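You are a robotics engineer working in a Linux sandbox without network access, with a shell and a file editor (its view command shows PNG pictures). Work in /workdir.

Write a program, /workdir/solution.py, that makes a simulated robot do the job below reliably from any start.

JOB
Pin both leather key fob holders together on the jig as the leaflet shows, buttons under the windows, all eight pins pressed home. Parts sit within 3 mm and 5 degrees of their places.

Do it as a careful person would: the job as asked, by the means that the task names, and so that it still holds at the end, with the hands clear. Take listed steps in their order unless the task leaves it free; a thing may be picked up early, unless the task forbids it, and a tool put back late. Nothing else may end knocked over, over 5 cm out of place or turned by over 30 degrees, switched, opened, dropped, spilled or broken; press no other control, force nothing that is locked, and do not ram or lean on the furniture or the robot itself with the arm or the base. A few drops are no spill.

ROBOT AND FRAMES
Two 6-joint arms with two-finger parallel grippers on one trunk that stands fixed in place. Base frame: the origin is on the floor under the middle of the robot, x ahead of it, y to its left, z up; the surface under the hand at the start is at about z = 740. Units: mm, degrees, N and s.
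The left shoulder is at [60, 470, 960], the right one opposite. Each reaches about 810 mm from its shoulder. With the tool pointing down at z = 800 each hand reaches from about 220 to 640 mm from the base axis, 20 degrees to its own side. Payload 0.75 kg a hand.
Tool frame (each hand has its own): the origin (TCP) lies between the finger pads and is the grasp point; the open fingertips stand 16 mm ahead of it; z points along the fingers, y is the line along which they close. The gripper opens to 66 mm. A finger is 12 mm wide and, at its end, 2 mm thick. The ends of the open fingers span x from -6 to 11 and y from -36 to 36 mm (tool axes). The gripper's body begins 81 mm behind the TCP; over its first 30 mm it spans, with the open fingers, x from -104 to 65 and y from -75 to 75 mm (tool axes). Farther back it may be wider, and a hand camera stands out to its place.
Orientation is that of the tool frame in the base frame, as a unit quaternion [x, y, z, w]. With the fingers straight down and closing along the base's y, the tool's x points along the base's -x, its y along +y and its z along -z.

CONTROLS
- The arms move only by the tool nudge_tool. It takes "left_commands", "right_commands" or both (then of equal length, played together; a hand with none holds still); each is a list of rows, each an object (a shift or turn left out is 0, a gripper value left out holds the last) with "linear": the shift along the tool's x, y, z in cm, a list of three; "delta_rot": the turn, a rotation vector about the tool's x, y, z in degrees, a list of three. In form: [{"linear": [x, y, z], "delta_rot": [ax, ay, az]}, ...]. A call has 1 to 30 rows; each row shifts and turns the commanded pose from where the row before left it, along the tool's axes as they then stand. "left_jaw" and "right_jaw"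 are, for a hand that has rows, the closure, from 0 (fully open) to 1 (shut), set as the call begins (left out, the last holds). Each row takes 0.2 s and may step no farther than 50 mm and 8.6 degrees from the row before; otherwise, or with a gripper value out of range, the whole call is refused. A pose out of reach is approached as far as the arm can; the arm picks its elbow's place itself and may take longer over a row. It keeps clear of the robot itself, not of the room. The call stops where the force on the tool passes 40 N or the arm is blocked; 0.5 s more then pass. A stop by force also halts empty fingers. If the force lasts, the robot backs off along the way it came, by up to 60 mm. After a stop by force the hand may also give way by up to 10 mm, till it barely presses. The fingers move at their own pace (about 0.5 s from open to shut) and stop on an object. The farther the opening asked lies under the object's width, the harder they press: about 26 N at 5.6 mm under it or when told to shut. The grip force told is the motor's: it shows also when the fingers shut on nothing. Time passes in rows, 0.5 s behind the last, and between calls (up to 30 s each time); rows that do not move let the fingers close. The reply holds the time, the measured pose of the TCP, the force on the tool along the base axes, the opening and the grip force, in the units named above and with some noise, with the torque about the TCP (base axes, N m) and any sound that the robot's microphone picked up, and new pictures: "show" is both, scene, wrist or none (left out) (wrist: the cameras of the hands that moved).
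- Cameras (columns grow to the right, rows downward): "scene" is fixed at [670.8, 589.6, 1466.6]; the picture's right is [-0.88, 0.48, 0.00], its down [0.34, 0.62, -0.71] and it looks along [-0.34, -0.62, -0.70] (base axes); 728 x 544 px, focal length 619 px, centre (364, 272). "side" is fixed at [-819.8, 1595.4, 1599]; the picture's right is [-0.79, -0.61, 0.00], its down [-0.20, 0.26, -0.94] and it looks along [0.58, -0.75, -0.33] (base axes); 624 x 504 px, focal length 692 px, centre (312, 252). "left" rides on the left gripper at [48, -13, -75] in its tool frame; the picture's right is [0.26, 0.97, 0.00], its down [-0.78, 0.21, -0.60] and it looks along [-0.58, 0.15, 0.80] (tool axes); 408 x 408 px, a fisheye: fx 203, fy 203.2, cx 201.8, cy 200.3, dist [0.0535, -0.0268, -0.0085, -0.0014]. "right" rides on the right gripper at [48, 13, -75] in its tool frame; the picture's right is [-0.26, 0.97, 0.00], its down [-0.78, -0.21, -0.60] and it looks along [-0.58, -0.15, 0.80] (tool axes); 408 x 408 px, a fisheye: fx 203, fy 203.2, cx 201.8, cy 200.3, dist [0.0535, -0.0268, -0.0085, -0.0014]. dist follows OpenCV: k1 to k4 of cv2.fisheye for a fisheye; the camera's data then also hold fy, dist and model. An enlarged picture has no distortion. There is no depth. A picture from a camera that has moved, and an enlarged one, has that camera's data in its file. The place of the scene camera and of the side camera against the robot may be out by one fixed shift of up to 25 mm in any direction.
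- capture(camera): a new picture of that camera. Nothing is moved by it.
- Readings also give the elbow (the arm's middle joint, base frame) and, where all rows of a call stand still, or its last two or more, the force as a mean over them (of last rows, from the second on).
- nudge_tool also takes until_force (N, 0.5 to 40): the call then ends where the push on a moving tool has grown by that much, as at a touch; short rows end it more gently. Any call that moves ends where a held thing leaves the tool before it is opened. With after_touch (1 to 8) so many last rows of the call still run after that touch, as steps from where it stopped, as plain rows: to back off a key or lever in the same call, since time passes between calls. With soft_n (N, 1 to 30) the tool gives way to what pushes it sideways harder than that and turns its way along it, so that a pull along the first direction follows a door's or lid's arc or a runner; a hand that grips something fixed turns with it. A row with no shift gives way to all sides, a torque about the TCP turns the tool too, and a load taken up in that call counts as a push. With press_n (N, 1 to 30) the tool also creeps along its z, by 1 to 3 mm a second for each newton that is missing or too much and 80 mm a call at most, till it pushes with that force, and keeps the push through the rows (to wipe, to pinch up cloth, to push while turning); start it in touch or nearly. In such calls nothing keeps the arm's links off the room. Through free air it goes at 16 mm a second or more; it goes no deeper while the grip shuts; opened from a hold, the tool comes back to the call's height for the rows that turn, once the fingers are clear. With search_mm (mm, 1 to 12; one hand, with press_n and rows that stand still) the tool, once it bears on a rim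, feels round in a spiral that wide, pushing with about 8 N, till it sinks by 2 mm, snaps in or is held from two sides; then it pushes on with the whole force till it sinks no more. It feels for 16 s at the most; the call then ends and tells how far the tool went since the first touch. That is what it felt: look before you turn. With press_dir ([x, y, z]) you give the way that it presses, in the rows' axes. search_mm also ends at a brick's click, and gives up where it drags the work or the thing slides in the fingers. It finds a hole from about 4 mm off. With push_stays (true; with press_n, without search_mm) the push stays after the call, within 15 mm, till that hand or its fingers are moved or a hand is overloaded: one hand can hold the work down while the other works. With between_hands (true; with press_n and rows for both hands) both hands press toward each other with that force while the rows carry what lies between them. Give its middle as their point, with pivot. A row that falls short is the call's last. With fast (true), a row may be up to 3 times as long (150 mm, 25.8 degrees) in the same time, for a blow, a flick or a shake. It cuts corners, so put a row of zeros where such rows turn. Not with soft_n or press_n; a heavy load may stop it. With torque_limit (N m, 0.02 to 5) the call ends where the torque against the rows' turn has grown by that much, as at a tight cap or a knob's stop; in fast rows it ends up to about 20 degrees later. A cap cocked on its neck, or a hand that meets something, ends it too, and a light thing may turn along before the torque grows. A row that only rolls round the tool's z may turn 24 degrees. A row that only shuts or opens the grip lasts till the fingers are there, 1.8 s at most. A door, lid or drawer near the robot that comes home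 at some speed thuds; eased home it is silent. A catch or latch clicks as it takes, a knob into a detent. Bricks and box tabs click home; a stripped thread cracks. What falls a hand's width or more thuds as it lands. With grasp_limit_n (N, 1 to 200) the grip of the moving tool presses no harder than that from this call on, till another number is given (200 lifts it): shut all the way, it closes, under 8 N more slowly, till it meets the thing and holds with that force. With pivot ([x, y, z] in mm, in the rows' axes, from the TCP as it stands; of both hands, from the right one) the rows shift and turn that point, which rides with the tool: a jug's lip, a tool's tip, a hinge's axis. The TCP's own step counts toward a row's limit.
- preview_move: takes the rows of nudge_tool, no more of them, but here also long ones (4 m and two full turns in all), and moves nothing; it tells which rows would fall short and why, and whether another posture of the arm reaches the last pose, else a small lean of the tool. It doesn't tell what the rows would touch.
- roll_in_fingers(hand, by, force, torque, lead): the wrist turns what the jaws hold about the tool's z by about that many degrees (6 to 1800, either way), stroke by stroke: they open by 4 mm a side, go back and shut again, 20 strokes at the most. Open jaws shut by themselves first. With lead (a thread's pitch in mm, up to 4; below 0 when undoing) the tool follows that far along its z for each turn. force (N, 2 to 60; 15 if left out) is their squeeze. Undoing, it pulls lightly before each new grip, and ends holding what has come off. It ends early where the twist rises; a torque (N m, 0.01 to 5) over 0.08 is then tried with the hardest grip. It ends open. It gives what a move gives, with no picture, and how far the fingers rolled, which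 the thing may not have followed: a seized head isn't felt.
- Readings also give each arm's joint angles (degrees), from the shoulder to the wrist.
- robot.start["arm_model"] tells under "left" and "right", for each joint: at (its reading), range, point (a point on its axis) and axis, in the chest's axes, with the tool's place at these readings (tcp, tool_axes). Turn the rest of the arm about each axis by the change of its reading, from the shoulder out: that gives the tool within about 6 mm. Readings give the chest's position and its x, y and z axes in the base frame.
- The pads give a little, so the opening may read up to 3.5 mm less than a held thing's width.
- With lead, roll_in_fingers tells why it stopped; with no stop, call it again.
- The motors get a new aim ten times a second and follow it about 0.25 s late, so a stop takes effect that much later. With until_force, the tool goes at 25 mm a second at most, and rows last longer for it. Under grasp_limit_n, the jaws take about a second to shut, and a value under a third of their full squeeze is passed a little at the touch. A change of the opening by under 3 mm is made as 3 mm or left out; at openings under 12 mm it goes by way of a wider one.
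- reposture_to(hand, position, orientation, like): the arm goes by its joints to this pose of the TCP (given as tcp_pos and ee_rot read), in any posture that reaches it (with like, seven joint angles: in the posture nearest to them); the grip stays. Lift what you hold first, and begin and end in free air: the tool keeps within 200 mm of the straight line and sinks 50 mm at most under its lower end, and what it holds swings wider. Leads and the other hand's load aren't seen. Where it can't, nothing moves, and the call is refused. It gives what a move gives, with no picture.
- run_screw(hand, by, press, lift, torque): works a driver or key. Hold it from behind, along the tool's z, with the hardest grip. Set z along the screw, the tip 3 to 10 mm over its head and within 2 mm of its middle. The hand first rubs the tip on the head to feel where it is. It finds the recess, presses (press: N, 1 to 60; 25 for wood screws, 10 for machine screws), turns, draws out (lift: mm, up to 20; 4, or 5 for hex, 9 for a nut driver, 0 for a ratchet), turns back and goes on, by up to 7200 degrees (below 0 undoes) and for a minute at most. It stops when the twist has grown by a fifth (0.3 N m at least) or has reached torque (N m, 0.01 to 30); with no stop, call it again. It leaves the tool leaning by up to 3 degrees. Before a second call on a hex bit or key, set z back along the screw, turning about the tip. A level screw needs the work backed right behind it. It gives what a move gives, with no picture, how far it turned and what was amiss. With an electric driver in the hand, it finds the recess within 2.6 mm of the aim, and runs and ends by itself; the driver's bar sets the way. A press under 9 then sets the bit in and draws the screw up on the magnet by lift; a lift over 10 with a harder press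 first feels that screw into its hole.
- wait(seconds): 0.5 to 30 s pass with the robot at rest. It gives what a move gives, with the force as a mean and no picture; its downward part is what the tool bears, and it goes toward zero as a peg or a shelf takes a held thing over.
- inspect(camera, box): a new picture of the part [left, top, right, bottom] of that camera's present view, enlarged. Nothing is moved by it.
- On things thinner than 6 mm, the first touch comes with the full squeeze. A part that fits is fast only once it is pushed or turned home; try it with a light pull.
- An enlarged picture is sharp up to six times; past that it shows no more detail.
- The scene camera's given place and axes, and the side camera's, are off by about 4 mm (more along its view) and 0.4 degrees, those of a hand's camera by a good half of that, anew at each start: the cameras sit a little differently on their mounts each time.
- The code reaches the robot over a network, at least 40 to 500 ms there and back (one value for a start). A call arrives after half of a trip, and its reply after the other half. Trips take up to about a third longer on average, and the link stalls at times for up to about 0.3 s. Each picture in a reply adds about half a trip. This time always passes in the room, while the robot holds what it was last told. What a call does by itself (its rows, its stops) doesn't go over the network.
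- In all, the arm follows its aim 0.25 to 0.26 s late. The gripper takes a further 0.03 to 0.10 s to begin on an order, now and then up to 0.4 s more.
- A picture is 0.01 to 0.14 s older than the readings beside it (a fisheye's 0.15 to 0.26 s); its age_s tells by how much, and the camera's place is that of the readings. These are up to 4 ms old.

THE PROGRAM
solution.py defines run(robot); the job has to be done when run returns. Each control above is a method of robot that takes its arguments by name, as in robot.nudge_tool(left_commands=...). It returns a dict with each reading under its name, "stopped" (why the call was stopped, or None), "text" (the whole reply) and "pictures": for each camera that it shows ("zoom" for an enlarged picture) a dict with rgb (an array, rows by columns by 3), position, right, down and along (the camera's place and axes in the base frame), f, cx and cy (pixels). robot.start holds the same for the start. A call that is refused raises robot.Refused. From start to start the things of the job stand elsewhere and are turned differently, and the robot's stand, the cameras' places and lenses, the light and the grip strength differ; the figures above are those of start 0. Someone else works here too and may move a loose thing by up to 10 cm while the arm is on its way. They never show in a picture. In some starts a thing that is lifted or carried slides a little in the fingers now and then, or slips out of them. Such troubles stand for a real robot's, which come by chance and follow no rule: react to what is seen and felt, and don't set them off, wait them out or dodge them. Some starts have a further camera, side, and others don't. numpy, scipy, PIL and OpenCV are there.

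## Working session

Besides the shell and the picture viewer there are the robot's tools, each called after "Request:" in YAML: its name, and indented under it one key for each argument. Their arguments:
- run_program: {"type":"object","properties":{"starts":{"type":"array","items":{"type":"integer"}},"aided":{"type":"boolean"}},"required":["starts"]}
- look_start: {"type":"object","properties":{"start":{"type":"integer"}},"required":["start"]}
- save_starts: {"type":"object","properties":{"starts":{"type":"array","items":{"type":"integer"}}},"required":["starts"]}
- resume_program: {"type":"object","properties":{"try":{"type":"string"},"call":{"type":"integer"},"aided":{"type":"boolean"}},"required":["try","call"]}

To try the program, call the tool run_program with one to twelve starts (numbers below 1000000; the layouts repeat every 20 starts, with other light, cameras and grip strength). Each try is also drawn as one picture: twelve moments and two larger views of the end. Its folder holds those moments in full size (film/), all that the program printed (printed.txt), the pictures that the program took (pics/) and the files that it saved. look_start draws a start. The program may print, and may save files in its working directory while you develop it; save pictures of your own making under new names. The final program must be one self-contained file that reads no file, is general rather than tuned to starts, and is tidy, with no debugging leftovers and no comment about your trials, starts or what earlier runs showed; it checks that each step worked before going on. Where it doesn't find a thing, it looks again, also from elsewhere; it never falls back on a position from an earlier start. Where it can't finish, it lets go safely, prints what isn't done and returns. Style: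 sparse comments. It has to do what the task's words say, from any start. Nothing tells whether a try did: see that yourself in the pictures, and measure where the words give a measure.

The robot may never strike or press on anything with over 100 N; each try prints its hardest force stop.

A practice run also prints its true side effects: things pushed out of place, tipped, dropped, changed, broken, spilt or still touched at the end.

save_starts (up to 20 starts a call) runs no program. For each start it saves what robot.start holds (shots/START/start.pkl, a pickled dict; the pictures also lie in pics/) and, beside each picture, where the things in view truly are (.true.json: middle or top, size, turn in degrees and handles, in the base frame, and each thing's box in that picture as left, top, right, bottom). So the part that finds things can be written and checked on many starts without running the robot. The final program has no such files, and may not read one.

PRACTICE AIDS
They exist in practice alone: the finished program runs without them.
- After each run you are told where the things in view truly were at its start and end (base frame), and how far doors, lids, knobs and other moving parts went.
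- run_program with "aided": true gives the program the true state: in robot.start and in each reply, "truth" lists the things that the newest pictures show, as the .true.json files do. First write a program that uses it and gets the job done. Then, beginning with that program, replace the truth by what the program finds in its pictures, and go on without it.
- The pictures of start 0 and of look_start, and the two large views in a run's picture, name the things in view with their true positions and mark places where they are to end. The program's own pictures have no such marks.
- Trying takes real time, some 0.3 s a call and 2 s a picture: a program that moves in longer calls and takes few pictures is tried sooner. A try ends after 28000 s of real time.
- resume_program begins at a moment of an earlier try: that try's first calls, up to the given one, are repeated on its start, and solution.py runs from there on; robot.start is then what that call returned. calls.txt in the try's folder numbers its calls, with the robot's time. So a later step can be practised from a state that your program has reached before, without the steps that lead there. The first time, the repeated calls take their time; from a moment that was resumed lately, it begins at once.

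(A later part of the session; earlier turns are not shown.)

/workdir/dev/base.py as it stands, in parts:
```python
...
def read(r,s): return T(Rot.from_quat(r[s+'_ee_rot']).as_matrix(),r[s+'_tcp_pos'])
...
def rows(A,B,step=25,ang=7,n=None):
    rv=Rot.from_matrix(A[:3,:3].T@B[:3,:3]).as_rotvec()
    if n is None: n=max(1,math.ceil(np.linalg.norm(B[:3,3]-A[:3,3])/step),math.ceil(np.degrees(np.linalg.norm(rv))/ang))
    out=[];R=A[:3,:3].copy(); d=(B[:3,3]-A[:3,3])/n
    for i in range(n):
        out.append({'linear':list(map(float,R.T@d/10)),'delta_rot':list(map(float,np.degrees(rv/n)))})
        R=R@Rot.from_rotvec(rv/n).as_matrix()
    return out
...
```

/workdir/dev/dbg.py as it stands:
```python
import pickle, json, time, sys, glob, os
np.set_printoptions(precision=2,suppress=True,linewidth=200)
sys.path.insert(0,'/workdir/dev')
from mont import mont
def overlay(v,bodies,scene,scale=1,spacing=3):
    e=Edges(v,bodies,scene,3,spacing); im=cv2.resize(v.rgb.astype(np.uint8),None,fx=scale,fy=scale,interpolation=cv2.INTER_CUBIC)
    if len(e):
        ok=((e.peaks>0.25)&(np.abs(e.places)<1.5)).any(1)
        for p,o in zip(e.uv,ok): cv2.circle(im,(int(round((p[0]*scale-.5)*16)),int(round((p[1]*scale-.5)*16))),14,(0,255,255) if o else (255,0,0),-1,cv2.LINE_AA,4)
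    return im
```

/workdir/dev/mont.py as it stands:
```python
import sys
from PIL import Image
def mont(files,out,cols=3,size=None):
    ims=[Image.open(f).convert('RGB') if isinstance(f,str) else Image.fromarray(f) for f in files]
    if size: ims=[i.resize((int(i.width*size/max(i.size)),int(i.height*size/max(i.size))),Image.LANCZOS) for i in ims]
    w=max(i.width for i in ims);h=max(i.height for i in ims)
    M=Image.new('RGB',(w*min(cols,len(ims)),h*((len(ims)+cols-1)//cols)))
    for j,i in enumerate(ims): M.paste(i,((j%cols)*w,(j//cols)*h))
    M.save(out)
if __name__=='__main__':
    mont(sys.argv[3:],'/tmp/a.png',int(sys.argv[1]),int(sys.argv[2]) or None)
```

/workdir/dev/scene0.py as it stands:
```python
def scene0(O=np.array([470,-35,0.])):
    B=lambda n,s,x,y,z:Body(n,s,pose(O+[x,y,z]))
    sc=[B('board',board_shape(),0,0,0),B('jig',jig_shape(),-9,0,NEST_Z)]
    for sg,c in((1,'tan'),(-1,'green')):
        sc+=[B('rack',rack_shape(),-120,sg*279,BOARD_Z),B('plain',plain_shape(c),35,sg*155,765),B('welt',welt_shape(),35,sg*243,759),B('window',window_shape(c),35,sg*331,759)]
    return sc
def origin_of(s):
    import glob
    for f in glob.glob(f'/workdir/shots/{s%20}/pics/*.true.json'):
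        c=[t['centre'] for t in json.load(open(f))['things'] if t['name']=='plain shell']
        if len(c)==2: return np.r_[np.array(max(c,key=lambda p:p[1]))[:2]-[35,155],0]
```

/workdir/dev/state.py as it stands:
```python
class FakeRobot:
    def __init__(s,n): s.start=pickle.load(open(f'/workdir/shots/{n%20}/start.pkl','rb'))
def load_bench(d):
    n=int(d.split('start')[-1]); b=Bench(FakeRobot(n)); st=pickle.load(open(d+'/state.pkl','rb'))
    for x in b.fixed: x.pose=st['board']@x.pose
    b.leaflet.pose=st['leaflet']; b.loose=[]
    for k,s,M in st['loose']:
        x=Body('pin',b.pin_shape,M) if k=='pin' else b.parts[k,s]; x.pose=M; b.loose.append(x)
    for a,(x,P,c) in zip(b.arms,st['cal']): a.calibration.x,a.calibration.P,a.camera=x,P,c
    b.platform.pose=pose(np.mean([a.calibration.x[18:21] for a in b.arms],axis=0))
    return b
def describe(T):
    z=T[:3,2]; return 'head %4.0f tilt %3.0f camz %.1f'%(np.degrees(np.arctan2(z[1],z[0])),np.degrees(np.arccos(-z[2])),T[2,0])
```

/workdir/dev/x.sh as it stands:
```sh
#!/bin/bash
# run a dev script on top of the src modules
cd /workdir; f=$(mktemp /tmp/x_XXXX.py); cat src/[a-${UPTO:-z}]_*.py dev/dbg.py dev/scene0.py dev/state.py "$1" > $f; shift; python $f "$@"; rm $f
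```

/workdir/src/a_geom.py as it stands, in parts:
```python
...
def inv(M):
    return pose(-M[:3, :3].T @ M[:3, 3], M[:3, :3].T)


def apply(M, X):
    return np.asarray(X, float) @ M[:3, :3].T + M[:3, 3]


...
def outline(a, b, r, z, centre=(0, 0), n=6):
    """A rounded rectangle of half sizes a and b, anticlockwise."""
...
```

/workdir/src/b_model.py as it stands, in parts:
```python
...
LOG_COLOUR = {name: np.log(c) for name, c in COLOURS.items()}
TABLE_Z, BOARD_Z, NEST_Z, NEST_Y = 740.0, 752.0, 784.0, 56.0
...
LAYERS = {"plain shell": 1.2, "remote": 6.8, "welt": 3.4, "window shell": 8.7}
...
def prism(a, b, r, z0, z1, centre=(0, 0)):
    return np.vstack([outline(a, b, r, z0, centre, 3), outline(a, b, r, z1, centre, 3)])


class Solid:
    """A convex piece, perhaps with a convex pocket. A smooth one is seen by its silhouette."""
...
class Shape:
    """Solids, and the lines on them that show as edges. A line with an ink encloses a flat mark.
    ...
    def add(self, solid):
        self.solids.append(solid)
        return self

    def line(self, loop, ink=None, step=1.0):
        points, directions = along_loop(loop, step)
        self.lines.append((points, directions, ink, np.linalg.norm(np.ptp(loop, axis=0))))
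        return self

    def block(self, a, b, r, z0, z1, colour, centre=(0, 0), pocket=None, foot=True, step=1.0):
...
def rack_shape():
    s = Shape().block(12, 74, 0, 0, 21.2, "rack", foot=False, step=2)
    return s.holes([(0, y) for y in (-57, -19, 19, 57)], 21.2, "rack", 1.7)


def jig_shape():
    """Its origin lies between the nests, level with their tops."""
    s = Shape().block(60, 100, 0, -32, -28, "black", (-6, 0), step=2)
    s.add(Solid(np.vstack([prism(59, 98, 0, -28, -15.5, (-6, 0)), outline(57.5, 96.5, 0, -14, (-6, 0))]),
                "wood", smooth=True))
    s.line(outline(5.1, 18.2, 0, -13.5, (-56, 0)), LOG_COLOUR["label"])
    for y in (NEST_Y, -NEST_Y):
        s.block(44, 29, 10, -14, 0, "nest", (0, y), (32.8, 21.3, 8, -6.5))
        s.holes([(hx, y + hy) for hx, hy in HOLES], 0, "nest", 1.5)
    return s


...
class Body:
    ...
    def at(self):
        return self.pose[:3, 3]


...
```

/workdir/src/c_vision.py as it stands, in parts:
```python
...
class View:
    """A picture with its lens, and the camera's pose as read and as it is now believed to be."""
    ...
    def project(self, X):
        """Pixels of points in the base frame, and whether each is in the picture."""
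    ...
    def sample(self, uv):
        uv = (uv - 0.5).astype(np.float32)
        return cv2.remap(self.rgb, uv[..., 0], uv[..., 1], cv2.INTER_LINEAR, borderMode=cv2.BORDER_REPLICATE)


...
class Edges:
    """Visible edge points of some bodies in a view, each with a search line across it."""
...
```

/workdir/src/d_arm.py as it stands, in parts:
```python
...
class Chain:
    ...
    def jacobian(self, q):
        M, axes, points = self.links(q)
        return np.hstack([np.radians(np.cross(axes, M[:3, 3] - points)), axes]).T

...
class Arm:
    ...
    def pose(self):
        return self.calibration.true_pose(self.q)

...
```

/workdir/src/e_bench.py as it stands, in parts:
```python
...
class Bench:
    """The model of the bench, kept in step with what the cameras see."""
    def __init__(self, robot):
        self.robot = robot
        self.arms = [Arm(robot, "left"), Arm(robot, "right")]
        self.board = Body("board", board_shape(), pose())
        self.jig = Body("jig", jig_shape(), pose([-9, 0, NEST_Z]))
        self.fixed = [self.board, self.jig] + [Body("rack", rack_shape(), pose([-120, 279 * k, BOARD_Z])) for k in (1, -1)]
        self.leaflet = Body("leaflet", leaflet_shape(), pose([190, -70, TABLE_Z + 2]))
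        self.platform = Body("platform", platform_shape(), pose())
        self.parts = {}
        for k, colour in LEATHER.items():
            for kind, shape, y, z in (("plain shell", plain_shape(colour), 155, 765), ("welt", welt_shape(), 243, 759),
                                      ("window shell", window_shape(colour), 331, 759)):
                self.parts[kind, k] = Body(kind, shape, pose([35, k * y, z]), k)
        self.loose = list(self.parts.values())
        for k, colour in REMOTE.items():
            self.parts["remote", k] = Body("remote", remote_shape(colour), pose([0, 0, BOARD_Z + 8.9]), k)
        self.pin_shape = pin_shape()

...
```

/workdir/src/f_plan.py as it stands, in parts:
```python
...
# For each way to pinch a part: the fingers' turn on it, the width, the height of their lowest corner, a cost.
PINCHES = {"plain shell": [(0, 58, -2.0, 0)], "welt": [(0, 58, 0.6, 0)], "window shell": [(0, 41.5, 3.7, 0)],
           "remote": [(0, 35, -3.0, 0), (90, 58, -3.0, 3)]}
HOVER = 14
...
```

```bash
cd /workdir && f(){ sed -n "$2" runs/022_start$1/dbg.txt | grep -vE 'reg |sharp|hold moved \[ ?-?0.0[0-3]? ' | sed 's/  */ /g'; }; f 3 '/PICK left tan plain/,/NO PLAN/p'; f 4 '/PICK left tan plain/,/PICK right green plain/p';  f 4 '/PICK left brown/,/PICK left tan win/p'; grep -B3 'REGISTER FAILED' runs/022_start4/dbg.txt; python dev/mont.py 3 408 runs/022_start3/o057_result.jpg runs/022_start3/o069_result.jpg runs/022_start4/o048_result.jpg runs/022_start4/*regfail*
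```

```text
[97 156] PICK left tan plain shell at [ 35. 155. 765.] rot [0. 0. 0.] head -0 tilt 30 camz 0.5 width [58.] [66.] cost [1.2]
[101 162] refit [ 0.15 0.22 -0.14 0.33 0.17 -0.04] 0.94/563 o047_refit.jpg
[104 168] home_in (1.2,) [ 0.78 0.43 14.99] -> [0.23 0.24 1.45] 3 calls True dF [ 3.91 -4.2 0.51]
[107 169] refit [ 0.23 -0.07 0.01 -0.05 0.01 -0.05] 0.93/546 o049_refit.jpg
[110 174] home_in (1.2, 0.6) [0. 0.59 6.88] -> [-0.45 -0.83 0.51] 3 calls True dF [ 1.11 -0.86 0.12]
[111 176] jaws 0 56.9 25.4
[112 178] PUT
[116 182] hold moved [ 0.48 0.04 0.19 -0.16 0.22 -0.08] 0.66/379 gap 56.9 o051_hold.jpg
[118 186] home_in (0.7,) [-0.16 0.86 12.41] -> [-0.27 -0.11 0.32] 2 calls True dF [ 1.49 -2.12 0.33]
[121 187] hold moved [-0. 0. -0. 0.01 0. 0.01] 0.73/417 gap 56.9 o055_hold.jpg
[131 200] home_in (0.35, 0.8) [-0.01 0.09 1.01] -> [ 0.27 -0.09 0.22] 10 calls True dF [ 2.24 -2.17 -2.19]
[137 208] home_in (0.5, 0.8, False) [ 0.16 -0.76 3.56] -> [ 0.4 -0.5 0.78] 5 calls True dF [-3.5 5.4 -0.5]
[138 209] jaws 66.0 66.0 0.1
[142 212] RESULT tan plain shell [-0.3 -0.2 1.21 0.62 -2.37 0.31] 0.87/508 o057_result.jpg
[142 212] PICK right green plain shell at [ 35. -155. 765.] rot [0. 0. 0.] head -0 tilt 25 camz 0.4 width [58.] [66.] cost [1.]
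[149 232] refit [-0.15 -0.07 -0.04 -0.15 -0.02 0.06] 0.84/521 o059_refit.jpg
[153 239] home_in (1.2,) [ 2.61 2.46 15.74] -> [-0.02 0.23 0.75] 4 calls True dF [ 3.22 3.69 -0.28]
[156 240] refit [ 0.17 0.17 0.01 0. 0.03 -0.01] 0.86/494 o061_refit.jpg
[158 243] home_in (1.2, 0.6) [-0.13 -0.17 6.4 ] -> [-1.06 -1.04 -0.64] 2 calls True dF [-3.26 -4.9 0.45]
[159 245] jaws 0 56.9 24.7
[160 247] PUT
[164 251] hold moved [ 1. -0.02 0.54 0.1 0.08 0.18] 0.78/447 gap 56.9 o063_hold.jpg
[167 256] home_in (0.7,) [ 0.39 0.4 13.45] -> [-0.06 0.66 0.67] 3 calls True dF [ 1.61 3.58 -0.08]
[170 258] hold moved [-0. -0. 0. -0.02 0. -0.01] 0.84/485 gap 56.9 o067_hold.jpg
[179 270] home_in (0.35, 0.8) [-0.43 0.67 1.19] -> [0.29 0.03 0.24] 9 calls True dF [-2.42 -3.1 -1.01]
[182 274] home_in (0.5, 0.8, False) [0.52 0.31 4.34] -> [ 0.11 -0.19 0.59] 2 calls True dF [-1. -1. 1.5]
[183 276] jaws 66.0 66.0 0.0
[187 279] RESULT green plain shell [-0.15 -0.01 1.63 -0.14 -2.83 -0.53] 0.89/525 o069_result.jpg
[187 279] NO PLAN black remote
[67 89] PICK left tan plain shell at [ 35. 155. 765.] rot [0. 0. 0.] head 0 tilt 25 camz 0.4 width [58.] [66.] cost [1.]
[74 108] refit [ 0.24 0.17 -0.29 0.38 0.2 -0.14] 0.95/590 o038_refit.jpg
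[76 112] home_in (1.2,) [-2.09 -3.15 13.74] -> [-1.06 -0.41 -0.12] 2 calls True dF [ 1.01 -0.78 -0.48]
[79 113] refit [ 0.02 0.04 -0.12 0.03 -0.11 -0.02] 0.91/527 o040_refit.jpg
[82 116] home_in (1.2, 0.6) [-1. -0.3 6.13] -> [-0.2 -0.53 0.44] 3 calls True dF [ 2.77 -2.91 0.12]
[83 118] jaws 0 56.8 27.7
[84 119] PUT
[88 123] hold moved [ 0.23 0.06 -0.13 0.33 -0.15 0.28] 0.71/418 gap 56.8 o042_hold.jpg
[88 123] hold moved [ 0. 0.01 -0.02 0.09 0.01 0.03] 0.71/416 gap 56.8 o043_hold.jpg
[92 129] home_in (0.7,) [-0.16 0.81 14.08] -> [ 0.49 -0.15 0.69] 4 calls True dF [ 4.02 -6.48 -0.69]
[95 130] hold moved [ 0. -0. 0. -0.01 -0.01 -0. ] 0.70/410 gap 56.8 o046_hold.jpg
[97 132] home_in (0.35, 0.8) [0.52 0. 1.24] -> [-0.22 0.16 -0.97] 2 calls True dF [ 1.13 -1.35 -0.09]
[112 148] home_in (0.5, 0.8, False) [-0.32 0.15 2.73] -> [ 0.63 -0.84 0.97] 14 calls False dF [ 3.59 -5.61 3.14]
[113 149] home_in (0.35, 0.8) [ 0.63 -0.84 -2.93] -> [-0.17 -0.23 0.5 ] 1 calls True dF [-4.49 7.81 -4.14]
[128 165] home_in (0.5, 0.8, False) [ 0.66 -1.39 5.44] -> [ 0.08 -0.82 1.11] 14 calls False dF [ 1.68 -2.2 1.75]
[137 175] home_in (0.35, 0.8) [ 0.08 -0.82 -2.79] -> [ 0.22 -0.24 0.31] 9 calls True dF [-1.98 3.9 -2.35]
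[152 190] home_in (0.5, 0.8, False) [-0.06 -0.84 4.93] -> [ 0.89 -1.14 1.34] 14 calls False dF [ 2.8 -5.3 0.5]
[153 192] jaws 66.0 66.0 0.1
[157 194] RESULT tan plain shell [ 0.67 -0.64 2.78 -2.64 -2. -0.27] 0.89/532 o048_result.jpg
[157 194] PICK right green plain shell at [ 35. -155. 765.] rot [0. 0. 0.] head 0 tilt 25 camz 0.4 width [58.] [66.] cost [1.]
[205 256] PICK left brown welt at [ 35. 243. 759.] rot [0. 0. 0.] head 0 tilt 25 camz 0.4 width [58.] [66.] cost [1.03]
[212 276] refit [ 0.1 -0.05 -0.29 0.17 -0.09 -0.06] 0.74/398 o065_refit.jpg
[216 281] home_in (1.2,) [ 0.53 -5.01 16.54] -> [ 0.4 -0.52 0.28] 4 calls True dF [ 3.32 -2.91 0.56]
[219 282] refit [-0.01 -0.15 0.04 -0.08 -0.07 0.02] 0.76/422 o067_refit.jpg
[221 285] home_in (1.2, 0.6) [ 0.32 -0.25 6.25] -> [0.29 0.2 0. ] 2 calls True dF [-3.36 2.32 -1.09]
[222 287] jaws 0 56.8 27.7
[223 288] PUT
[227 293] hold moved [ 0.84 0.06 0.48 -0.04 0.64 0.22] 0.70/391 gap 56.8 o069_hold.jpg
[231 298] home_in (0.7,) [1.86 1.56 9.08] -> [0.44 0.37 0.88] 3 calls True dF [ 3.1 -3.3 -0.7]
[234 299] hold moved [-0. 0. -0. 0.01 0.01 0. ] 0.71/393 gap 56.8 o073_hold.jpg
[238 304] home_in (0.35, 0.8) [-1.01 0.98 2.12] -> [ 0.17 -0.05 0.13] 3 calls True dF [-1.5 2.6 2.1]
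[253 322] home_in (0.5, 0.8, False) [ 0.9 -1.84 9.99] -> [-0.07 0.57 2.58] 14 calls False dF [-2.8 4.6 -0.6]
[267 338] home_in (0.35, 0.8) [-0.07 0.57 -8.42] -> [-0.31 0.05 -0.78] 14 calls False dF [ 5.9 -10.5 -2.4]
[267 338] home_in (0.35, 0.8) [-0.31 0.05 -0.78] -> [-0.31 0.05 -0.78] 0 calls True dF [0. 0. 0.]
[282 357] home_in (0.5, 0.8, False) [-0.44 0.6 5.91] -> [-0.51 0.54 2.08] 14 calls False dF [-4.9 6.3 1.4]
[283 360] jaws 66.0 66.0 0.1
[287 362] RESULT brown welt [-0.5 1.23 -0.51 1.04 -0.25 -0.27] 0.71/335 o075_result.jpg
[287 362] PICK right brown welt at [ 35. -243. 759.] rot [0. 0. 0.] head 0 tilt 15 camz 0.3 width [58.] [66.] cost [1.4]
[294 381] refit [-0.07 -0.12 -0.03 0.06 -0.15 -0.06] 0.82/434 o077_refit.jpg
[297 386] home_in (1.2,) [ 0.51 4.39 13.68] -> [0.47 0.62 0.62] 3 calls True dF [-0.04 -0.07 0.09]
[300 387] refit [ 0.08 0.21 -0.05 -0.03 -0.01 -0.03] 0.83/441 o079_refit.jpg
[303 391] home_in (1.2, 0.6) [0.88 0.35 6.33] -> [-0.52 -0.37 -0.7 ] 3 calls True dF [ 5.33 2. -0.61]
[304 392] jaws 0 56.8 28.4
[305 394] PUT
[309 398] hold moved [ 0.06 0.07 0.22 -0.17 0.32 0.21] 0.81/430 gap 56.8 o081_hold.jpg
[309 398] hold moved [-0. 0. 0. -0.01 0.01 -0. ] 0.82/432 gap 56.8 o082_hold.jpg
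[311 402] home_in (0.7,) [ 2.63 -1.54 13.12] -> [ 0.26 -0.23 1.04] 2 calls True dF [4.19 4.91 1.5 ]
[314 403] hold moved [ 0. 0. -0.07 -0.08 0.02 -0.01] 0.86/456 gap 56.8 o084_hold.jpg
[314 403] hold moved [ 0. -0. -0. -0.01 -0. -0. ] 0.86/454 gap 56.8 o085_hold.jpg
[319 409] home_in (0.7,) [-1.22 -3.24 0.82] -> [-0.07 -0.39 -0.41] 4 calls True dF [1.8 1. 3.8]
[322 410] hold moved [-0. -0.01 0.01 -0.02 0.01 0.02] 0.83/439 gap 56.8 o087_hold.jpg
[322 410] hold moved [-0. -0. 0. -0. 0. 0.] 0.83/438 gap 56.8 o088_hold.jpg
[331 421] home_in (0.35, 0.8) [ 0.09 -0.47 0.27] -> [-0.01 0.1 -0.05] 9 calls True dF [ 0.13 -0.75 0.37]
[346 438] home_in (0.5, 0.8, False) [1.36 1.32 8.37] -> [ 0.31 -0.05 1.01] 14 calls False dF [-1.7 -2. -0.8]
[352 446] home_in (0.35, 0.8) [ 0.31 -0.05 -9.99] -> [ 0.25 -0.02 0.11] 6 calls True dF [ 1.5 2.4 -2.3]
[362 459] home_in (0.5, 0.8, False) [ 2.25 2.28 10.75] -> [ 0.43 -0.09 0.64] 9 calls True dF [0.7 0.2 0.2]
[363 460] jaws 66.0 66.0 0.0
[367 463] RESULT brown welt [ 0.85 0.25 0.55 -0.07 -0.25 -0.24] 0.86/437 o090_result.jpg
[367 463] PICK left tan window shell at [ 35. 331. 759.] rot [0. 0. 0.] head 0 tilt 20 camz 0.3 width [41.5] [55.5] cost [0.45]
[407 518]   sharp [ 0.49  0.18  0.31  0.01 -0.05 -0.07] 0.67/156
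[407 518] RESULT tan window shell [-0.09  0.94  0.49  0.45 -0.22  0.07] 0.88/401 o102_result.jpg
[407 518] PICK right green window shell at [  35. -331.  759.] rot [0. 0. 0.] head 0 tilt 5 camz -0.1 width [41.5] [55.5] cost [1.2]
[412 533] REGISTER FAILED o103_regfail.jpg
```

View /tmp/a.png

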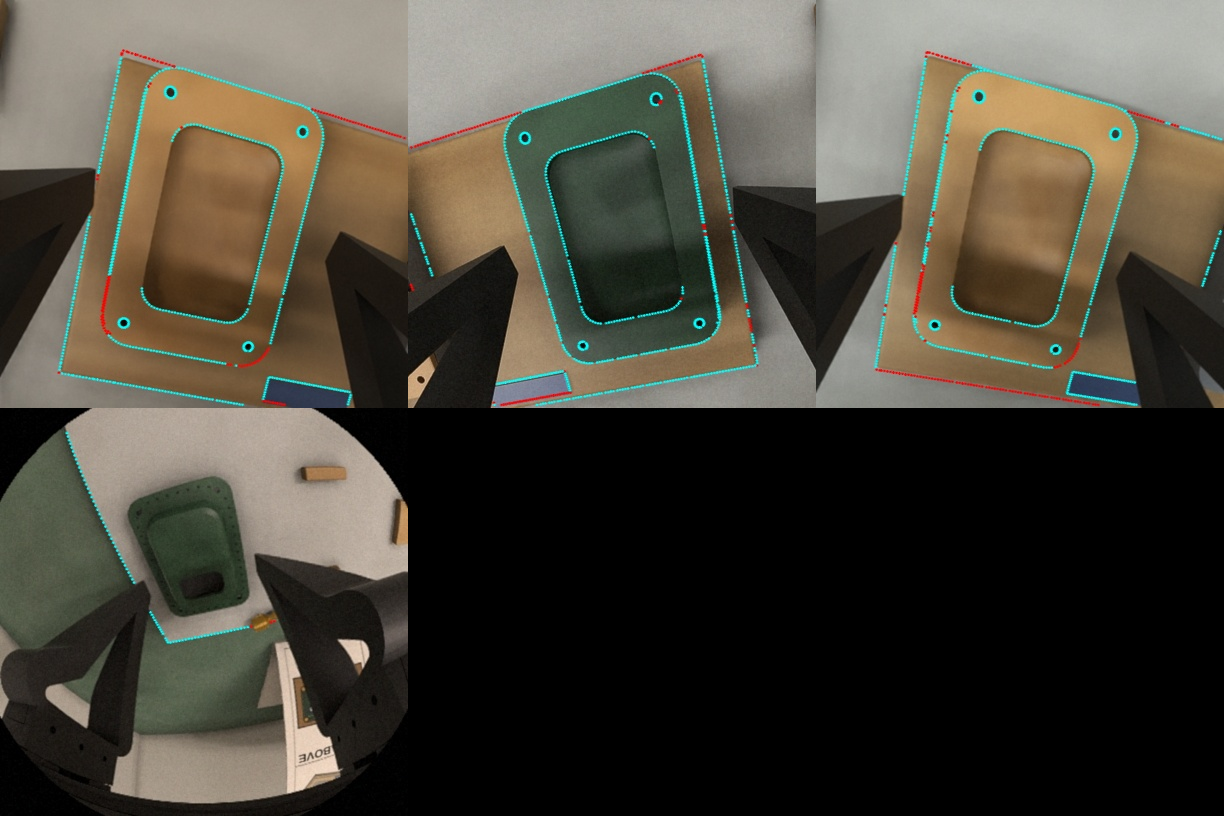

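```bash
cd /workdir && cat dev/ba.py; python - <<'E'
import pickle,cv2,numpy as np
V=pickle.load(open('runs/022_start3/views.pkl','rb'))
print(len(V),[(v['call'],v['side'][0],len(v['views'])) for v in V])
ims=[cv2.imdecode(v['views'][k]['rgb'],1)[...,::-1] for v in V[-2:] for k in (0,1)]
cv2.imwrite('/tmp/a.png',np.hstack(ims))
E
```

```text
def bundle(groups,sc,fixed,reach=7,iters=12):
    """groups: list of lists of views sharing a pose correction"""
    keys={};rows=[]
    for gi,g in enumerate(groups):
        c=g[0].pose[:3,3]
        for v in g:
            e=Edges(v,[b for b in sc if b.shape.lines],sc,reach,4)
            if not len(e): continue
            J=e.jacobian(c)
            for i in range(len(e)):
                b=sc[e.who[i]]
                if e.line[i]>=len(b.shape.lines): continue
                pts=b.shape.lines[e.line[i]][0]; mid=(pts.max(0)+pts.min(0))/2
                loc=apply(inv(b.pose),e.X[i])-mid
                k=keys.setdefault((e.who[i],e.line[i]),len(keys)); g3=J[i,:3]@b.pose[:3,:3]
                half=np.ptp(pts,axis=0)/2
                sx,sy=np.sign(loc[:2]) if half[0]>3 else loc[:2]/half[:2]
                rows.append((gi,k,J[i],np.r_[g3[0]*sx,g3[1]*sy,g3],e.places[i],e.peaks[i]))
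    n=len(groups)*6+len(keys)*5
    from scipy.sparse import lil_matrix,diags
    A=lil_matrix((len(rows),n))
    for i,r in enumerate(rows):
        A[i,r[0]*6:r[0]*6+6]=r[2]; o=len(groups)*6+r[1]*5; A[i,o:o+5]=r[3]
    A=A.tocsr();places=np.array([r[4] for r in rows]);peaks=np.array([r[5] for r in rows]);rr=np.arange(len(rows))
    P=np.r_[np.full(len(groups)*6,.01),np.full(len(keys)*5,.1)]
    for (w,l),k in keys.items():
        for d in fixed.get((sc[w].name,l),[]): P[len(groups)*6+k*5+d]=300
    z=np.zeros(n)
    for width in np.geomspace(6,1,iters):
        miss=places-(A@z)[:,None];lk=peaks/(1+(miss/width)**2)**2;j=lk.argmax(1);w=lk[rr,j]
        H=(A.T@diags(w)@A).toarray()+np.diag(P);z=np.linalg.solve(H,A.T@(w*places[rr,j]))
    sd=np.sqrt(np.diag(np.linalg.inv(H)));m=miss[rr,j];print('rms',m[np.abs(m)<1.5].std(),(np.abs(m)<1.5).mean())
    for (w,l),k in sorted(keys.items()):
        o=len(groups)*6+k*5;pts=sc[w].shape.lines[l][0];mid=(pts.max(0)+pts.min(0))/2+sc[w].at-sc[0].at;half=np.ptp(pts,axis=0)/2
        cur=np.r_[half[:2],mid]
        if sd[o:o+5].min()<.3: print('%-7s %2d'%(sc[w].name,l),' '.join('%7.2f%s'%(c+d,' ' if s<.25 else '?') for c,d,s in zip(cur,z[o:o+5],sd[o:o+5])),'|',z[o:o+5].round(1))
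def load_groups(sc):
    LG=pickle.load(open('runs/005_start0/log.pkl','rb'));G=[]
    for i,r in enumerate(LG):
        if r['tag']=='view':
            v=View(r['pictures'][r['side']]); z=View(LG[i+1]['pictures']['zoom']);c=np.array(r[r['side']+'_tcp_pos'])
            f=fit_camera([v],sc,sc,c,spread_of(7,3),4)
            z.pose=v.pose@inv(v.read)@z.read
            fit_camera([v,z],sc,sc,c,spread_of(1,.5),2);G.append([v,z])
    v=View(pickle.load(open('shots/0/start.pkl','rb'))['pictures']['scene']);c=sc[1].at
    print(fit_camera([v],sc,sc,c,spread_of(12,.4),4).share)
    zs=[View(r['pictures']['zoom']) for r in LG if r['tag'].startswith('sc_')]
    for z in zs:z.pose=v.pose.copy()
    print(fit_camera(zs,sc,sc,c,spread_of(2,.2),3).share);G.append(zs)
    v=View(pickle.load(open('shots/5/start.pkl','rb'))['pictures']['scene'])
    print(fit_camera([v],sc,sc,c,spread_of(12,.4),4).share)
    from PIL import Image
    zs=[]
    for n in range(7,12):
        p=json.load(open(f'runs/002_start5/pics/{n:03d}_zoom.json'));p['rgb']=np.array(Image.open(f'runs/002_start5/pics/{n:03d}_zoom.png').convert('RGB'));zs.append(View(p));zs[-1].pose=v.pose.copy()
    print(fit_camera(zs,sc,sc,c,spread_of(2,.2),3).share);G.append(zs)
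    return G
55 [(7, 'l', 1), (10, 'l', 1), (15, 'l', 1), (22, 'l', 1), (27, 'l', 1), (38, 'r', 1), (41, 'r', 1), (47, 'r', 1), (50, 'r', 1), (53, 'r', 1), (57, 'r', 1), (60, 'r', 1), (63, 'r', 1), (66, 'r', 1), (69, 'r', 1), (72, 'r', 1), (78, 'l', 1), (81, 'l', 1), (84, 'l', 1), (87, 'l', 1), (90, 'l', 1), (96, 'l', 1), (101, 'l', 2), (107, 'l', 2), (116, 'l', 2), (121, 'l', 2), (142, 'l', 2), (149, 'r', 2), (156, 'r', 2), (164, 'r', 2), (170, 'r', 2), (187, 'r', 2), (194, 'l', 2), (200, 'l', 2), (208, 'l', 2), (213, 'l', 2), (245, 'l', 2), (252, 'r', 2), (259, 'r', 2), (267, 'r', 2), (276, 'r', 2), (284, 'r', 2), (291, 'l', 2), (297, 'l', 2), (306, 'l', 2), (313, 'l', 2), (327, 'l', 2), (334, 'r', 2), (340, 'r', 2), (350, 'r', 2), (362, 'r', 2), (368, 'r', 2), (378, 'r', 2), (385, 'l', 2), (392, 'r', 2)]
```

View /tmp/a.png

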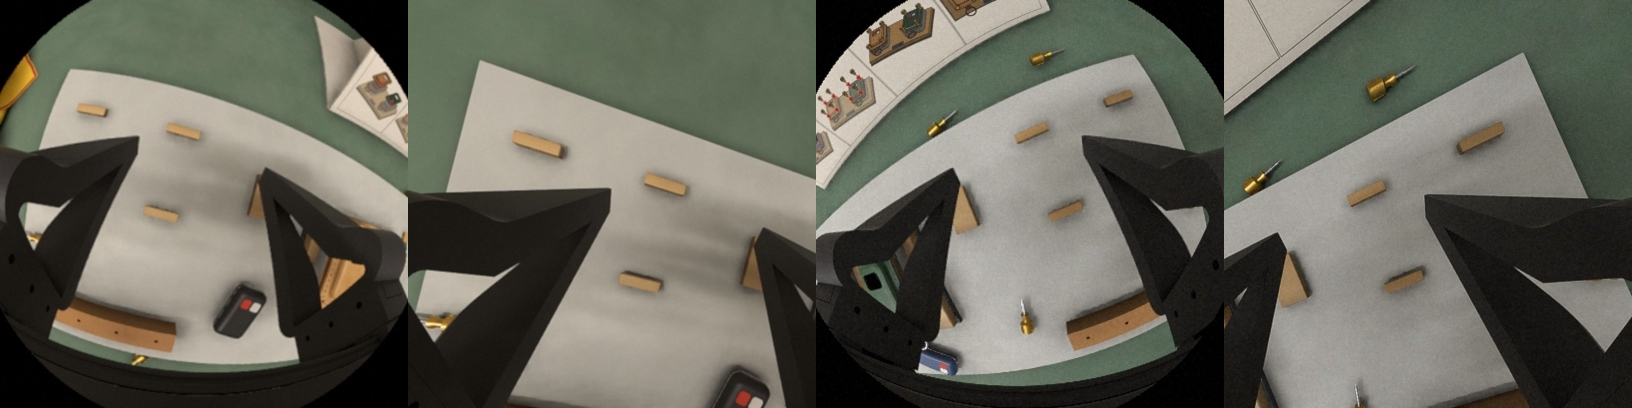

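```bash
cd /workdir && cat >> dev/state.py <<'E'
def load_views(d):
    """Saved looks: (side, views, bodies)"""
    out=[]; n=int(d.split('start')[-1]); b=Bench(FakeRobot(n))
    for r in pickle.load(open(d+'/views.pkl','rb')):
        if not r['views']: continue
        vs=[]
        for v in r['views']:
            w=View.__new__(View); w.__dict__.update(v); w.rgb=cv2.imdecode(v['rgb'],1).astype(np.float32); vs.append(w)
        arm=b.arms[r['side']=='right']; sc=[]; racks=[x for x in b.fixed if x.kind=='rack']
        for k,s,M in r['bodies']:
            shape=b.pin_shape if k=='pin' else b.parts[k,s].shape if k in LAYERS else [x for x in b.fixed+[b.leaflet,b.platform,arm.palm]+arm.fingers if x.kind==k and x.side==s][0].shape
            sc.append(Body(k,shape,M,s))
        out.append((r,vs,sc))
    return out
E
cat > /tmp/ba2.py <<'E'
from scipy.sparse import lil_matrix,diags
keys={};rows=[];gi=0; tops=[]
for d in ('runs/022_start1','runs/022_start3','runs/022_start4'):
    L=load_views(d)
    if d[-1]!='4':
      for r,vs,sc in L[-2:]:
        v=vs[0]; x,y=np.meshgrid(np.arange(-30,100,.33),np.arange(120,370,.33)*(1 if r['side']=='left' else -1),indexing='ij')
        tops.append(v.sample(v.project(apply(sc[0].pose,np.stack([x,y,0*x+759],-1)))[0]))
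    for r,vs,sc in L:
        fixed=[b for b in sc if b.kind in('board','jig','rack')]; n0=len(rows); c=vs[0].pose[:3,3]
        for v in vs:
            e=Edges(v,fixed,sc,6,5)
            if not len(e): continue
            J=e.jacobian(c)
            for i in range(len(e)):
                b=sc[e.who[i]]; loc=apply(inv(b.pose),e.X[i]); g3=J[i,:3]@b.pose[:3,:3]
                if e.line[i]>=len(b.shape.lines):
                    key=(b.kind,'woodtop' if loc[2]>-20 else 'woodfoot'); mid=np.array([-6,0,-15 if loc[2]>-20 else -28.]); half=np.array([59,98.])
                else:
                    pts=b.shape.lines[e.line[i]][0]; mid=(pts.max(0)+pts.min(0))/2; half=np.ptp(pts,axis=0)/2; key=(b.kind+str(int(np.sign(b.at[1]+40)) if b.kind=='rack' else ''),int(e.line[i]))
                loc=loc-mid; sx,sy=np.sign(loc[:2]) if half[0]>3 else loc[:2]/half[:2]
                k=keys.setdefault(key,(len(keys),np.r_[half[:2],mid]))[0]
                rows.append((gi,k,J[i],np.r_[g3[0]*sx,g3[1]*sy,g3],e.places[i],e.peaks[i]))
        gi+=1
im=np.vstack([np.hstack(tops[:2]),np.hstack(tops[2:])]).astype(np.uint8).copy()
for k in range(0,130,10): cv2.line(im,(0,int(k*3.03)),(12,int(k*3.03)),(255,0,0))
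for k in range(0,250,10): cv2.line(im,(int(k*3.03),0),(int(k*3.03),12),(255,0,0))
cv2.imwrite('/tmp/a.png',im[...,::-1])
n=gi*6+len(keys)*5;A=lil_matrix((len(rows),n))
for i,r in enumerate(rows):
    A[i,r[0]*6:r[0]*6+6]=r[2]; o=gi*6+r[1]*5; A[i,o:o+5]=r[3]
A=A.tocsr();places=np.array([r[4] for r in rows]);peaks=np.array([r[5] for r in rows]);rr=np.arange(len(rows))
P=np.r_[np.tile([.3,.3,.3,3,3,3],gi),np.full(len(keys)*5,.3)]
o=gi*6+keys['board',0][0]*5;P[o:o+5]=1e5
z=np.zeros(n)
for width in np.geomspace(5,1,12):
    miss=places-(A@z)[:,None];lk=peaks/(1+(miss/width)**2)**2;j=lk.argmax(1);w=lk[rr,j]
    H=(A.T@diags(w)@A).toarray()+np.diag(P);z=np.linalg.solve(H,A.T@(w*places[rr,j]))
sd=np.sqrt(np.diag(np.linalg.inv(H)));m=miss[rr,j];print('rms',m[np.abs(m)<1.5].std(),(np.abs(m)<1.5).mean())
K=np.array([r[1] for r in rows])
for key,(k,cur) in sorted(keys.items(),key=str):
    o=gi*6+k*5
    print('%-22s'%(key,),' '.join('%7.2f%s'%(c+d,' ' if s<.15 else '?') for c,d,s in zip(cur,z[o:o+5],sd[o:o+5])),'|',z[o:o+5].round(1),(K==k).sum(),'%.2f'%((np.abs(m)<1.5)&(peaks[rr,j]>.25))[K==k].mean())
E
dev/x.sh /tmp/ba2.py
```

```text
rms 0.3473267497650994 0.9261099708328833
('board', 0)            140.00   380.00   -25.00    -0.00   752.00  | [-0.  0. -0. -0. -0.] 13103 0.99
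('jig', 'woodfoot')      59.44    98.28?   -7.66    -0.06   -24.12? | [ 0.4  0.3 -1.7 -0.1  3.9] 1110 0.65
('jig', 'woodtop')       58.67    98.65    -5.95     0.01   -15.88? | [-0.3  0.7  0.1  0.  -0.9] 7950 0.86
('jig', 0)               60.47    99.90    -6.46    -0.04?  -26.59? | [ 0.5 -0.1 -0.5 -0.   1.4] 1360 0.57
('jig', 1)               59.95   100.17?   -6.07     0.08   -30.66? | [-0.   0.2 -0.1  0.1  1.3] 1256 0.92
('jig', 10)              43.90    28.95    -0.19   -55.81    -0.06  | [-0.1 -0.1 -0.2  0.2 -0.1] 1811 0.70
('jig', 11)              44.10    29.27?    0.09   -55.99?  -13.43? | [0.1 0.3 0.1 0.  0.6] 1092 0.87
('jig', 12)              32.96?   21.47?    0.12?  -56.06?   -0.21? | [ 0.2  0.2  0.1 -0.1 -0.2] 439 0.96
('jig', 2)                5.25    18.41   -56.02    -0.06   -13.69  | [ 0.2  0.2 -0.  -0.1 -0.2] 2977 0.95
('jig', 3)               44.00    28.96    -0.05    55.91    -0.24  | [-0.  -0.  -0.1 -0.1 -0.2] 1815 0.72
('jig', 4)               44.14    29.35?    0.08    55.95?  -13.25? | [ 0.1  0.3  0.1 -0.   0.8] 1163 0.77
('jig', 5)               32.70?   21.38?   -0.02?   56.00?    0.11? | [-0.1  0.1 -0.  -0.   0.1] 318 0.95
('rack-1', 0)            12.10    73.92    -0.07    -0.17?   21.15  | [ 0.1 -0.1 -0.1 -0.2 -0. ] 1307 0.94
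('rack1', 0)             12.07    73.91    -0.01     0.06?   21.12? | [ 0.1 -0.1 -0.   0.1 -0.1] 1327 0.87
```

View /tmp/a.png

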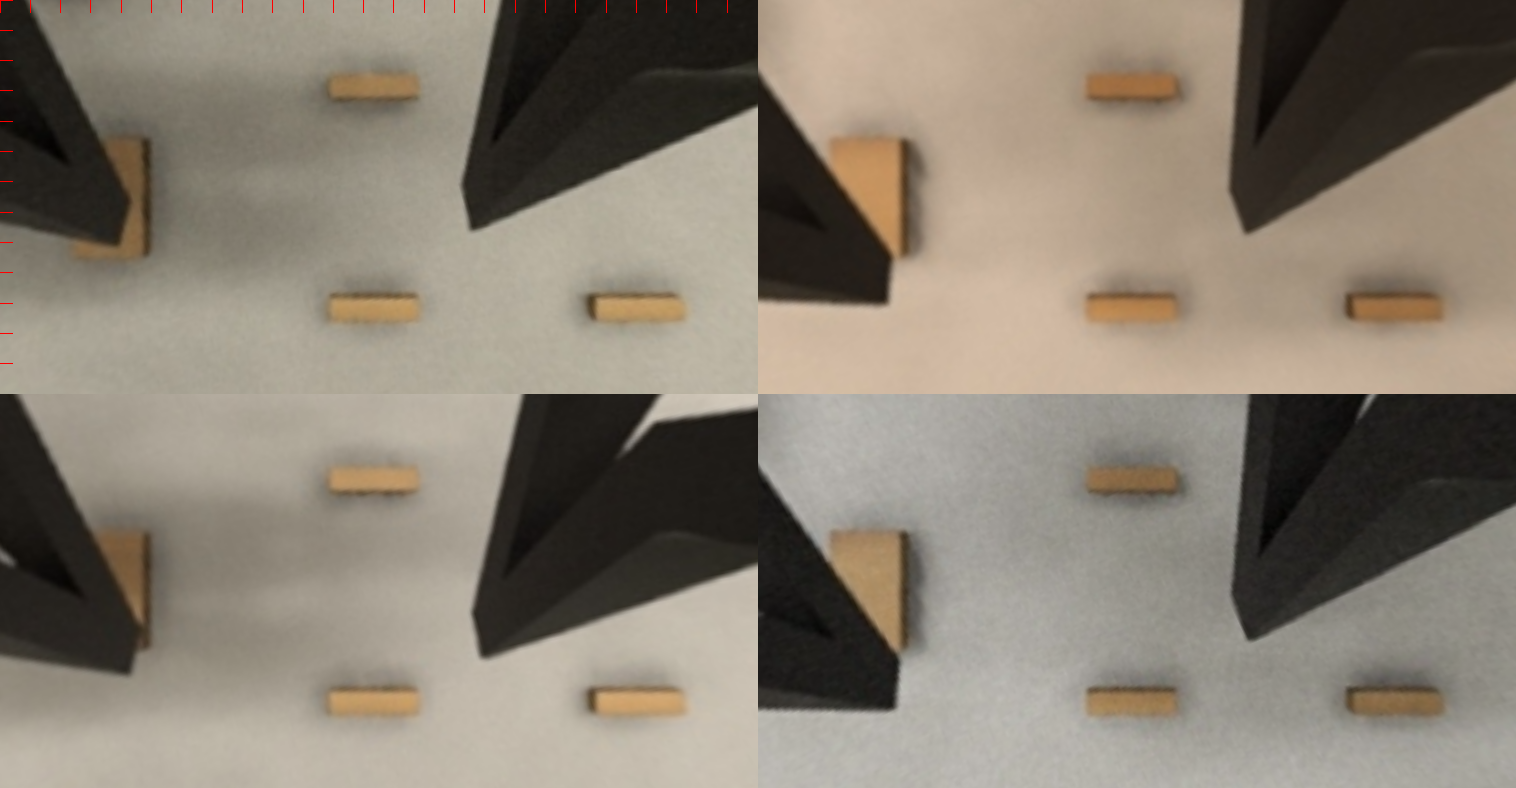

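```bash
cd /workdir && python - <<'E'
s=open('src/b_model.py').read()
s=s.replace('''s = Shape().block(60, 100, 0, -32, -28, "black", (-6, 0), step=2)
    s.add(Solid(np.vstack([prism(59, 98, 0, -28, -15.5, (-6, 0)), outline(57.5, 96.5, 0, -14, (-6, 0))]),
                "wood", smooth=True))
    s.line(outline(5.1, 18.2, 0, -13.5, (-56, 0)), LOG_COLOUR["label"])''','''s = Shape().block(60, 100, 0, -31, -27.5, "black", (-6, 0), step=2)
    s.add(Solid(np.vstack([prism(58.6, 98.6, 0, -27.5, -16, (-6, 0)), outline(57, 97, 0, -14.2, (-6, 0))]),
                "wood", smooth=True))
    s.line(outline(5.2, 18.4, 0, -13.7, (-56, 0)), LOG_COLOUR["label"])''')
s=s.replace('''def jig_shape():''','''def rests_shape():
    """The blocks that the leather parts lie on at first."""
    s = Shape()
    for k in (1, -1):
        s.block(20, 12, 0, BOARD_Z, 759, "rack", (35, 155.3 * k), foot=False, step=2)
        for x, y in ((-1.5, 243.3), (71.5, 243.3), (-1.5, 331.3), (71.5, 331.3)):
            s.block(4, 14.7, 0, BOARD_Z, 759, "rack", (x, y * k), foot=False, step=2)
    return s


def jig_shape():''')
open('src/b_model.py','w').write(s)
s=open('src/e_bench.py').read()
s=s.replace('''        self.fixed = [self.board, self.jig] + [Body("rack", rack_shape(), pose([-120, 279 * k, BOARD_Z])) for k in (1, -1)]
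''','''        self.fixed = [self.board, self.jig] + [Body("rack", rack_shape(), pose([-120, 279 * k, BOARD_Z])) for k in (1, -1)]
        self.fixed.append(Body("rests", rests_shape(), pose()))
''')
open('src/e_bench.py','w').write(s)
s=open('src/f_plan.py').read()
s=s.replace('"plain shell": [(0, 58, -2.0, 0)]','"plain shell": [(0, 58, -0.7, 0)]').replace('[(0, 35, -3.0, 0), (90, 58, -3.0, 3)]','[(0, 35, -1.5, 0), (90, 58, -1.5, 3)]')
open('src/f_plan.py','w').write(s)
E
sed -i "s/fixed=\[b for b in sc if b.kind in('board','jig','rack')\]/sc.append(Body('rests',rests_shape(),sc[0].pose)); fixed=[b for b in sc if b.kind in('board','jig','rack','rests')]/" /tmp/ba2.py; dev/x.sh /tmp/ba2.py; awk '$1>=170 && $1<=184' runs/021_start1/joints.txt | sed 's/  */ /g; s/ q \[.*sag/ sag/' | cut -c1-250
```

```text
rms 0.35407306430264956 0.9315710674226247
('board', 0)            140.00   380.00   -25.00    -0.00   752.00  | [-0.  0. -0. -0. -0.] 13103 0.99
('jig', 'woodfoot')      57.79    98.03?   -5.42    -0.04   -24.13? | [-1.2  0.   0.6 -0.   3.9] 1131 0.69
('jig', 'woodtop')       58.57    97.51    -5.92     0.00   -14.30? | [-0.4 -0.5  0.1  0.   0.7] 7714 0.86
('jig', 0)               60.39   100.08    -6.41    -0.21   -26.73? | [ 0.4  0.1 -0.4 -0.2  0.8] 1421 0.66
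('jig', 1)               60.00   100.34?   -5.97     0.08   -30.44? | [-0.   0.3  0.   0.1  0.6] 1283 0.91
('jig', 10)              43.89    28.92    -0.12   -55.93     0.13  | [-0.1 -0.1 -0.1  0.1  0.1] 1809 0.70
('jig', 11)              44.02    29.26?    0.06   -56.16   -13.21? | [ 0.   0.3  0.1 -0.2  0.8] 1106 0.87
('jig', 12)              32.92?   21.40?    0.07?  -56.13?    0.09? | [ 0.1  0.1  0.1 -0.1  0.1] 439 0.96
('jig', 2)                5.24    18.29   -55.93    -0.10   -13.35  | [ 0.  -0.1  0.1 -0.1  0.4] 2987 0.95
('jig', 3)               43.93    28.92    -0.07    55.95     0.03  | [-0.1 -0.1 -0.1 -0.   0. ] 1809 0.72
('jig', 4)               44.04    29.33?    0.05    56.10   -13.00? | [0.  0.3 0.  0.1 1. ] 1171 0.77
('jig', 5)               32.73?   21.34?    0.01?   55.99?    0.31? | [-0.1  0.   0.  -0.   0.3] 321 0.95
('rack-1', 0)            12.10    73.91    -0.06    -0.20?   21.14  | [ 0.1 -0.1 -0.1 -0.2 -0.1] 1309 0.94
('rack1', 0)             12.07    73.87     0.04     0.11?   21.19? | [ 0.1 -0.1  0.   0.1 -0. ] 1329 0.87
('rests', 0)             20.51    11.70    34.77   155.14   759.14  | [ 0.5 -0.3 -0.2 -0.2  0.1] 1488 0.94
('rests', 1)              4.80    15.13?   -0.86   242.93?  759.20? | [ 0.8  0.4  0.6 -0.4  0.2] 179 0.94
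('rests', 2)              4.15    15.10?   72.27?  242.80?  759.43? | [ 0.1  0.4  0.8 -0.5  0.4] 176 0.78
('rests', 3)              4.02?   14.70?   -1.52?  331.30?  758.98? | [ 0. -0. -0.  0. -0.] 4 0.00
('rests', 4)              4.20    14.77?   72.39?  331.04?  759.14? | [ 0.2  0.1  0.9 -0.3  0.1] 79 0.92
('rests', 5)             20.49    11.77    34.74  -154.93   759.16  | [ 0.5 -0.2 -0.3  0.4  0.2] 1412 0.93
('rests', 6)              4.76    14.77?   -1.27  -242.88?  759.10? | [0.8 0.1 0.2 0.4 0.1] 212 0.93
('rests', 7)              4.67    14.64?   71.80? -242.74?  759.14? | [ 0.7 -0.1  0.3  0.6  0.1] 181 0.69
('rests', 8)              4.04?   14.70?   -1.54? -331.30?  758.97? | [ 0. -0. -0.  0. -0.] 4 0.00
('rests', 9)              4.11    14.90?   72.31? -331.19?  759.19? | [0.1 0.2 0.8 0.1 0.2] 76 0.89
170 l 2 dc [ 0.02 -0.72 1.39 0.07 -0.67 -0.13] dq [ 0.04 -0.04 0.74 0.11 -0.85 -0.16] lag [-0.11 1.21 -2.07 -0.07 1.05 0.24] sag [-0.03 0.79 -1.79 -0.11 1.05 0.15] play [0.1 0.37 0.51 0.12 0.21 0.18]
171 l 2 dc [-0.2 -0.15 -0.05 0.01 0.23 -0.17] dq [ 0.01 0.05 -0. -0.01 0.13 -0.21] lag [ 0.1 1.41 -2.02 -0.1 0.95 0.2 ] sag [-0.02 0.83 -1.71 -0.07 0.96 0.12] play [0.1 0.38 0.49 0.11 0.19 0.17]
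172 l 2 dc [-0.02 0.66 -1.31 -0.07 0.64 0.13] dq [-0.03 0.02 -0.74 0.05 0.66 -0.03] lag [ 0.09 0.77 -1.46 0.01 0.97 0.04] sag [-0.02 0.94 -1.71 -0.07 1.02 0.09] play [0.1 0.42 0.49 0.11 0.17 0.16]
173 l 1 dc [-0.01 -0.49 1.05 0.06 -0.54 -0.14] dq [ 0.02 -0.04 0.15 -0.07 -0.23 0.13] lag [ 0.12 1.23 -2.35 -0.12 1.29 0.32] sag [-0.01 0.94 -1.79 -0.04 1.06 0.09] play [0.1 0.42 0.46 0.1 0.15 0.16]
174 l 1 dc [ 0.02 -0.03 0.16 0.01 -0.13 -0.01] dq [-0. -0.03 0.07 0.01 -0.05 -0.01] lag [ 0.1 1.23 -2.44 -0.13 1.37 0.31] sag [-0.01 0.94 -1.86 -0.08 1.1 0.15] play [0.1 0.42 0.48 0.09 0.17 0.14]
175 l 1 dc [ 0. -0.02 0.14 0.01 -0.13 -0.03] dq [-0. 0.02 0.72 0. -0.41 -0.11] lag [ 0.1 1.27 -1.86 -0.14 1.09 0.23] sag [-0.01 0.94 -1.93 -0.08 1.16 0.17] play [0.1 0.42 0.5 0.09 0.18 0.14]
176 l 2 dc [-0.03 0.57 -1.28 -0.07 0.7 0.14] dq [ 0. -0.06 -0.39 -0. 0.29 -0.04] lag [ 0.13 0.64 -0.98 -0.07 0.68 0.05] sag [-0.01 0.94 -1.7 -0.08 1.05 0.14] play [0.1 0.42 0.43 0.09 0.15 0.13]
177 l 1 dc [-0. 0.06 -0.07 -0. 0.01 -0. ] dq [ 0. 0.02 -0.08 -0.01 0.06 0.02] lag [ 0.13 0.6 -0.99 -0.07 0.73 0.07] sag [ 0.01 0.94 -1.54 -0.08 0.94 0.12] play [0.11 0.42 0.48 0.09 0.18 0.12]
178 l 1 dc [ 0. 0.05 -0.13 -0.01 0.08 0.02] dq [-0.04 0.06 -0.5 0.11 0.22 -0.02] lag [ 0.09 0.61 -1.36 0.04 0.87 0.03] sag [ 0.01 0.94 -1.49 -0.08 0.92 0.12] play [0.11 0.42 0.5 0.09 0.19 0.12]
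179 l 1 dc [-0.01 -0.51 0.98 0.05 -0.46 -0.12] dq [ 0.01 -0. 0.01 -0.07 -0.1 0.03] lag [ 0.12 1.12 -2.33 -0.08 1.23 0.18] sag [ 0. 0.94 -1.63 -0.03 0.98 0.12] play [0.11 0.42 0.45 0.08 0.17 0.12]
180 l 1 dc [ 0.08 -0.11 0.21 -0. -0.11 0.06] dq [ 0.02 0.03 0.49 -0.03 -0.19 -0.04] lag [ 0.06 1.25 -2.05 -0.11 1.15 0.09] sag [ 0. 0.94 -1.76 -0.06 1.02 0.12] play [0.11 0.42 0.49 0.08 0.19 0.12]
181 l 1 dc [-0.05 -0.24 -0.01 -0.02 0.25 0. ] dq [-0.02 -0.02 0.07 0.08 0.06 -0.04] lag [ 0.1 1.46 -1.98 -0.01 0.96 0.04] sag [ 0. 0.94 -1.69 -0.07 1. 0.1 ] play [0.11 0.42 0.47 0.08 0.18 0.12]
182 l 2 dc [-0.03 0.7 -1.08 -0.04 0.38 0.06] dq [-0.01 -0.01 -0.19 -0.02 0.19 0.03] lag [ 0.12 0.76 -1.08 0.01 0.77 0.02] sag [ 0. 1. -1.69 -0.04 1.02 0.08] play [0.11 0.44 0.47 0.08 0.18 0.11]
183 l 1 dc [ 0.06 0.15 -0.07 -0. -0.09 0.04] dq [ 0.03 0.18 -0.61 -0.12 0.32 0.15] lag [ 0.09 0.79 -1.62 -0.11 1.18 0.12] sag [ 0. 1. -1.61 -0.04 0.98 0.09] play [0.11 0.44 0.5 0.08 0.19 0.11]
184 l 2 dc [-0.02 -0.59 0.78 0.03 -0.19 -0.07] dq [-0.01 -0.1 0.31 0.02 -0.21 -0.06] lag [ 0.1 1.28 -2.1 -0.11 1.16 0.13] sag [ 0.02 1.07 -1.81 -0.09 1.12 0.15] play [0.1 0.42 0.43 0.08 0.14 0.09]
```

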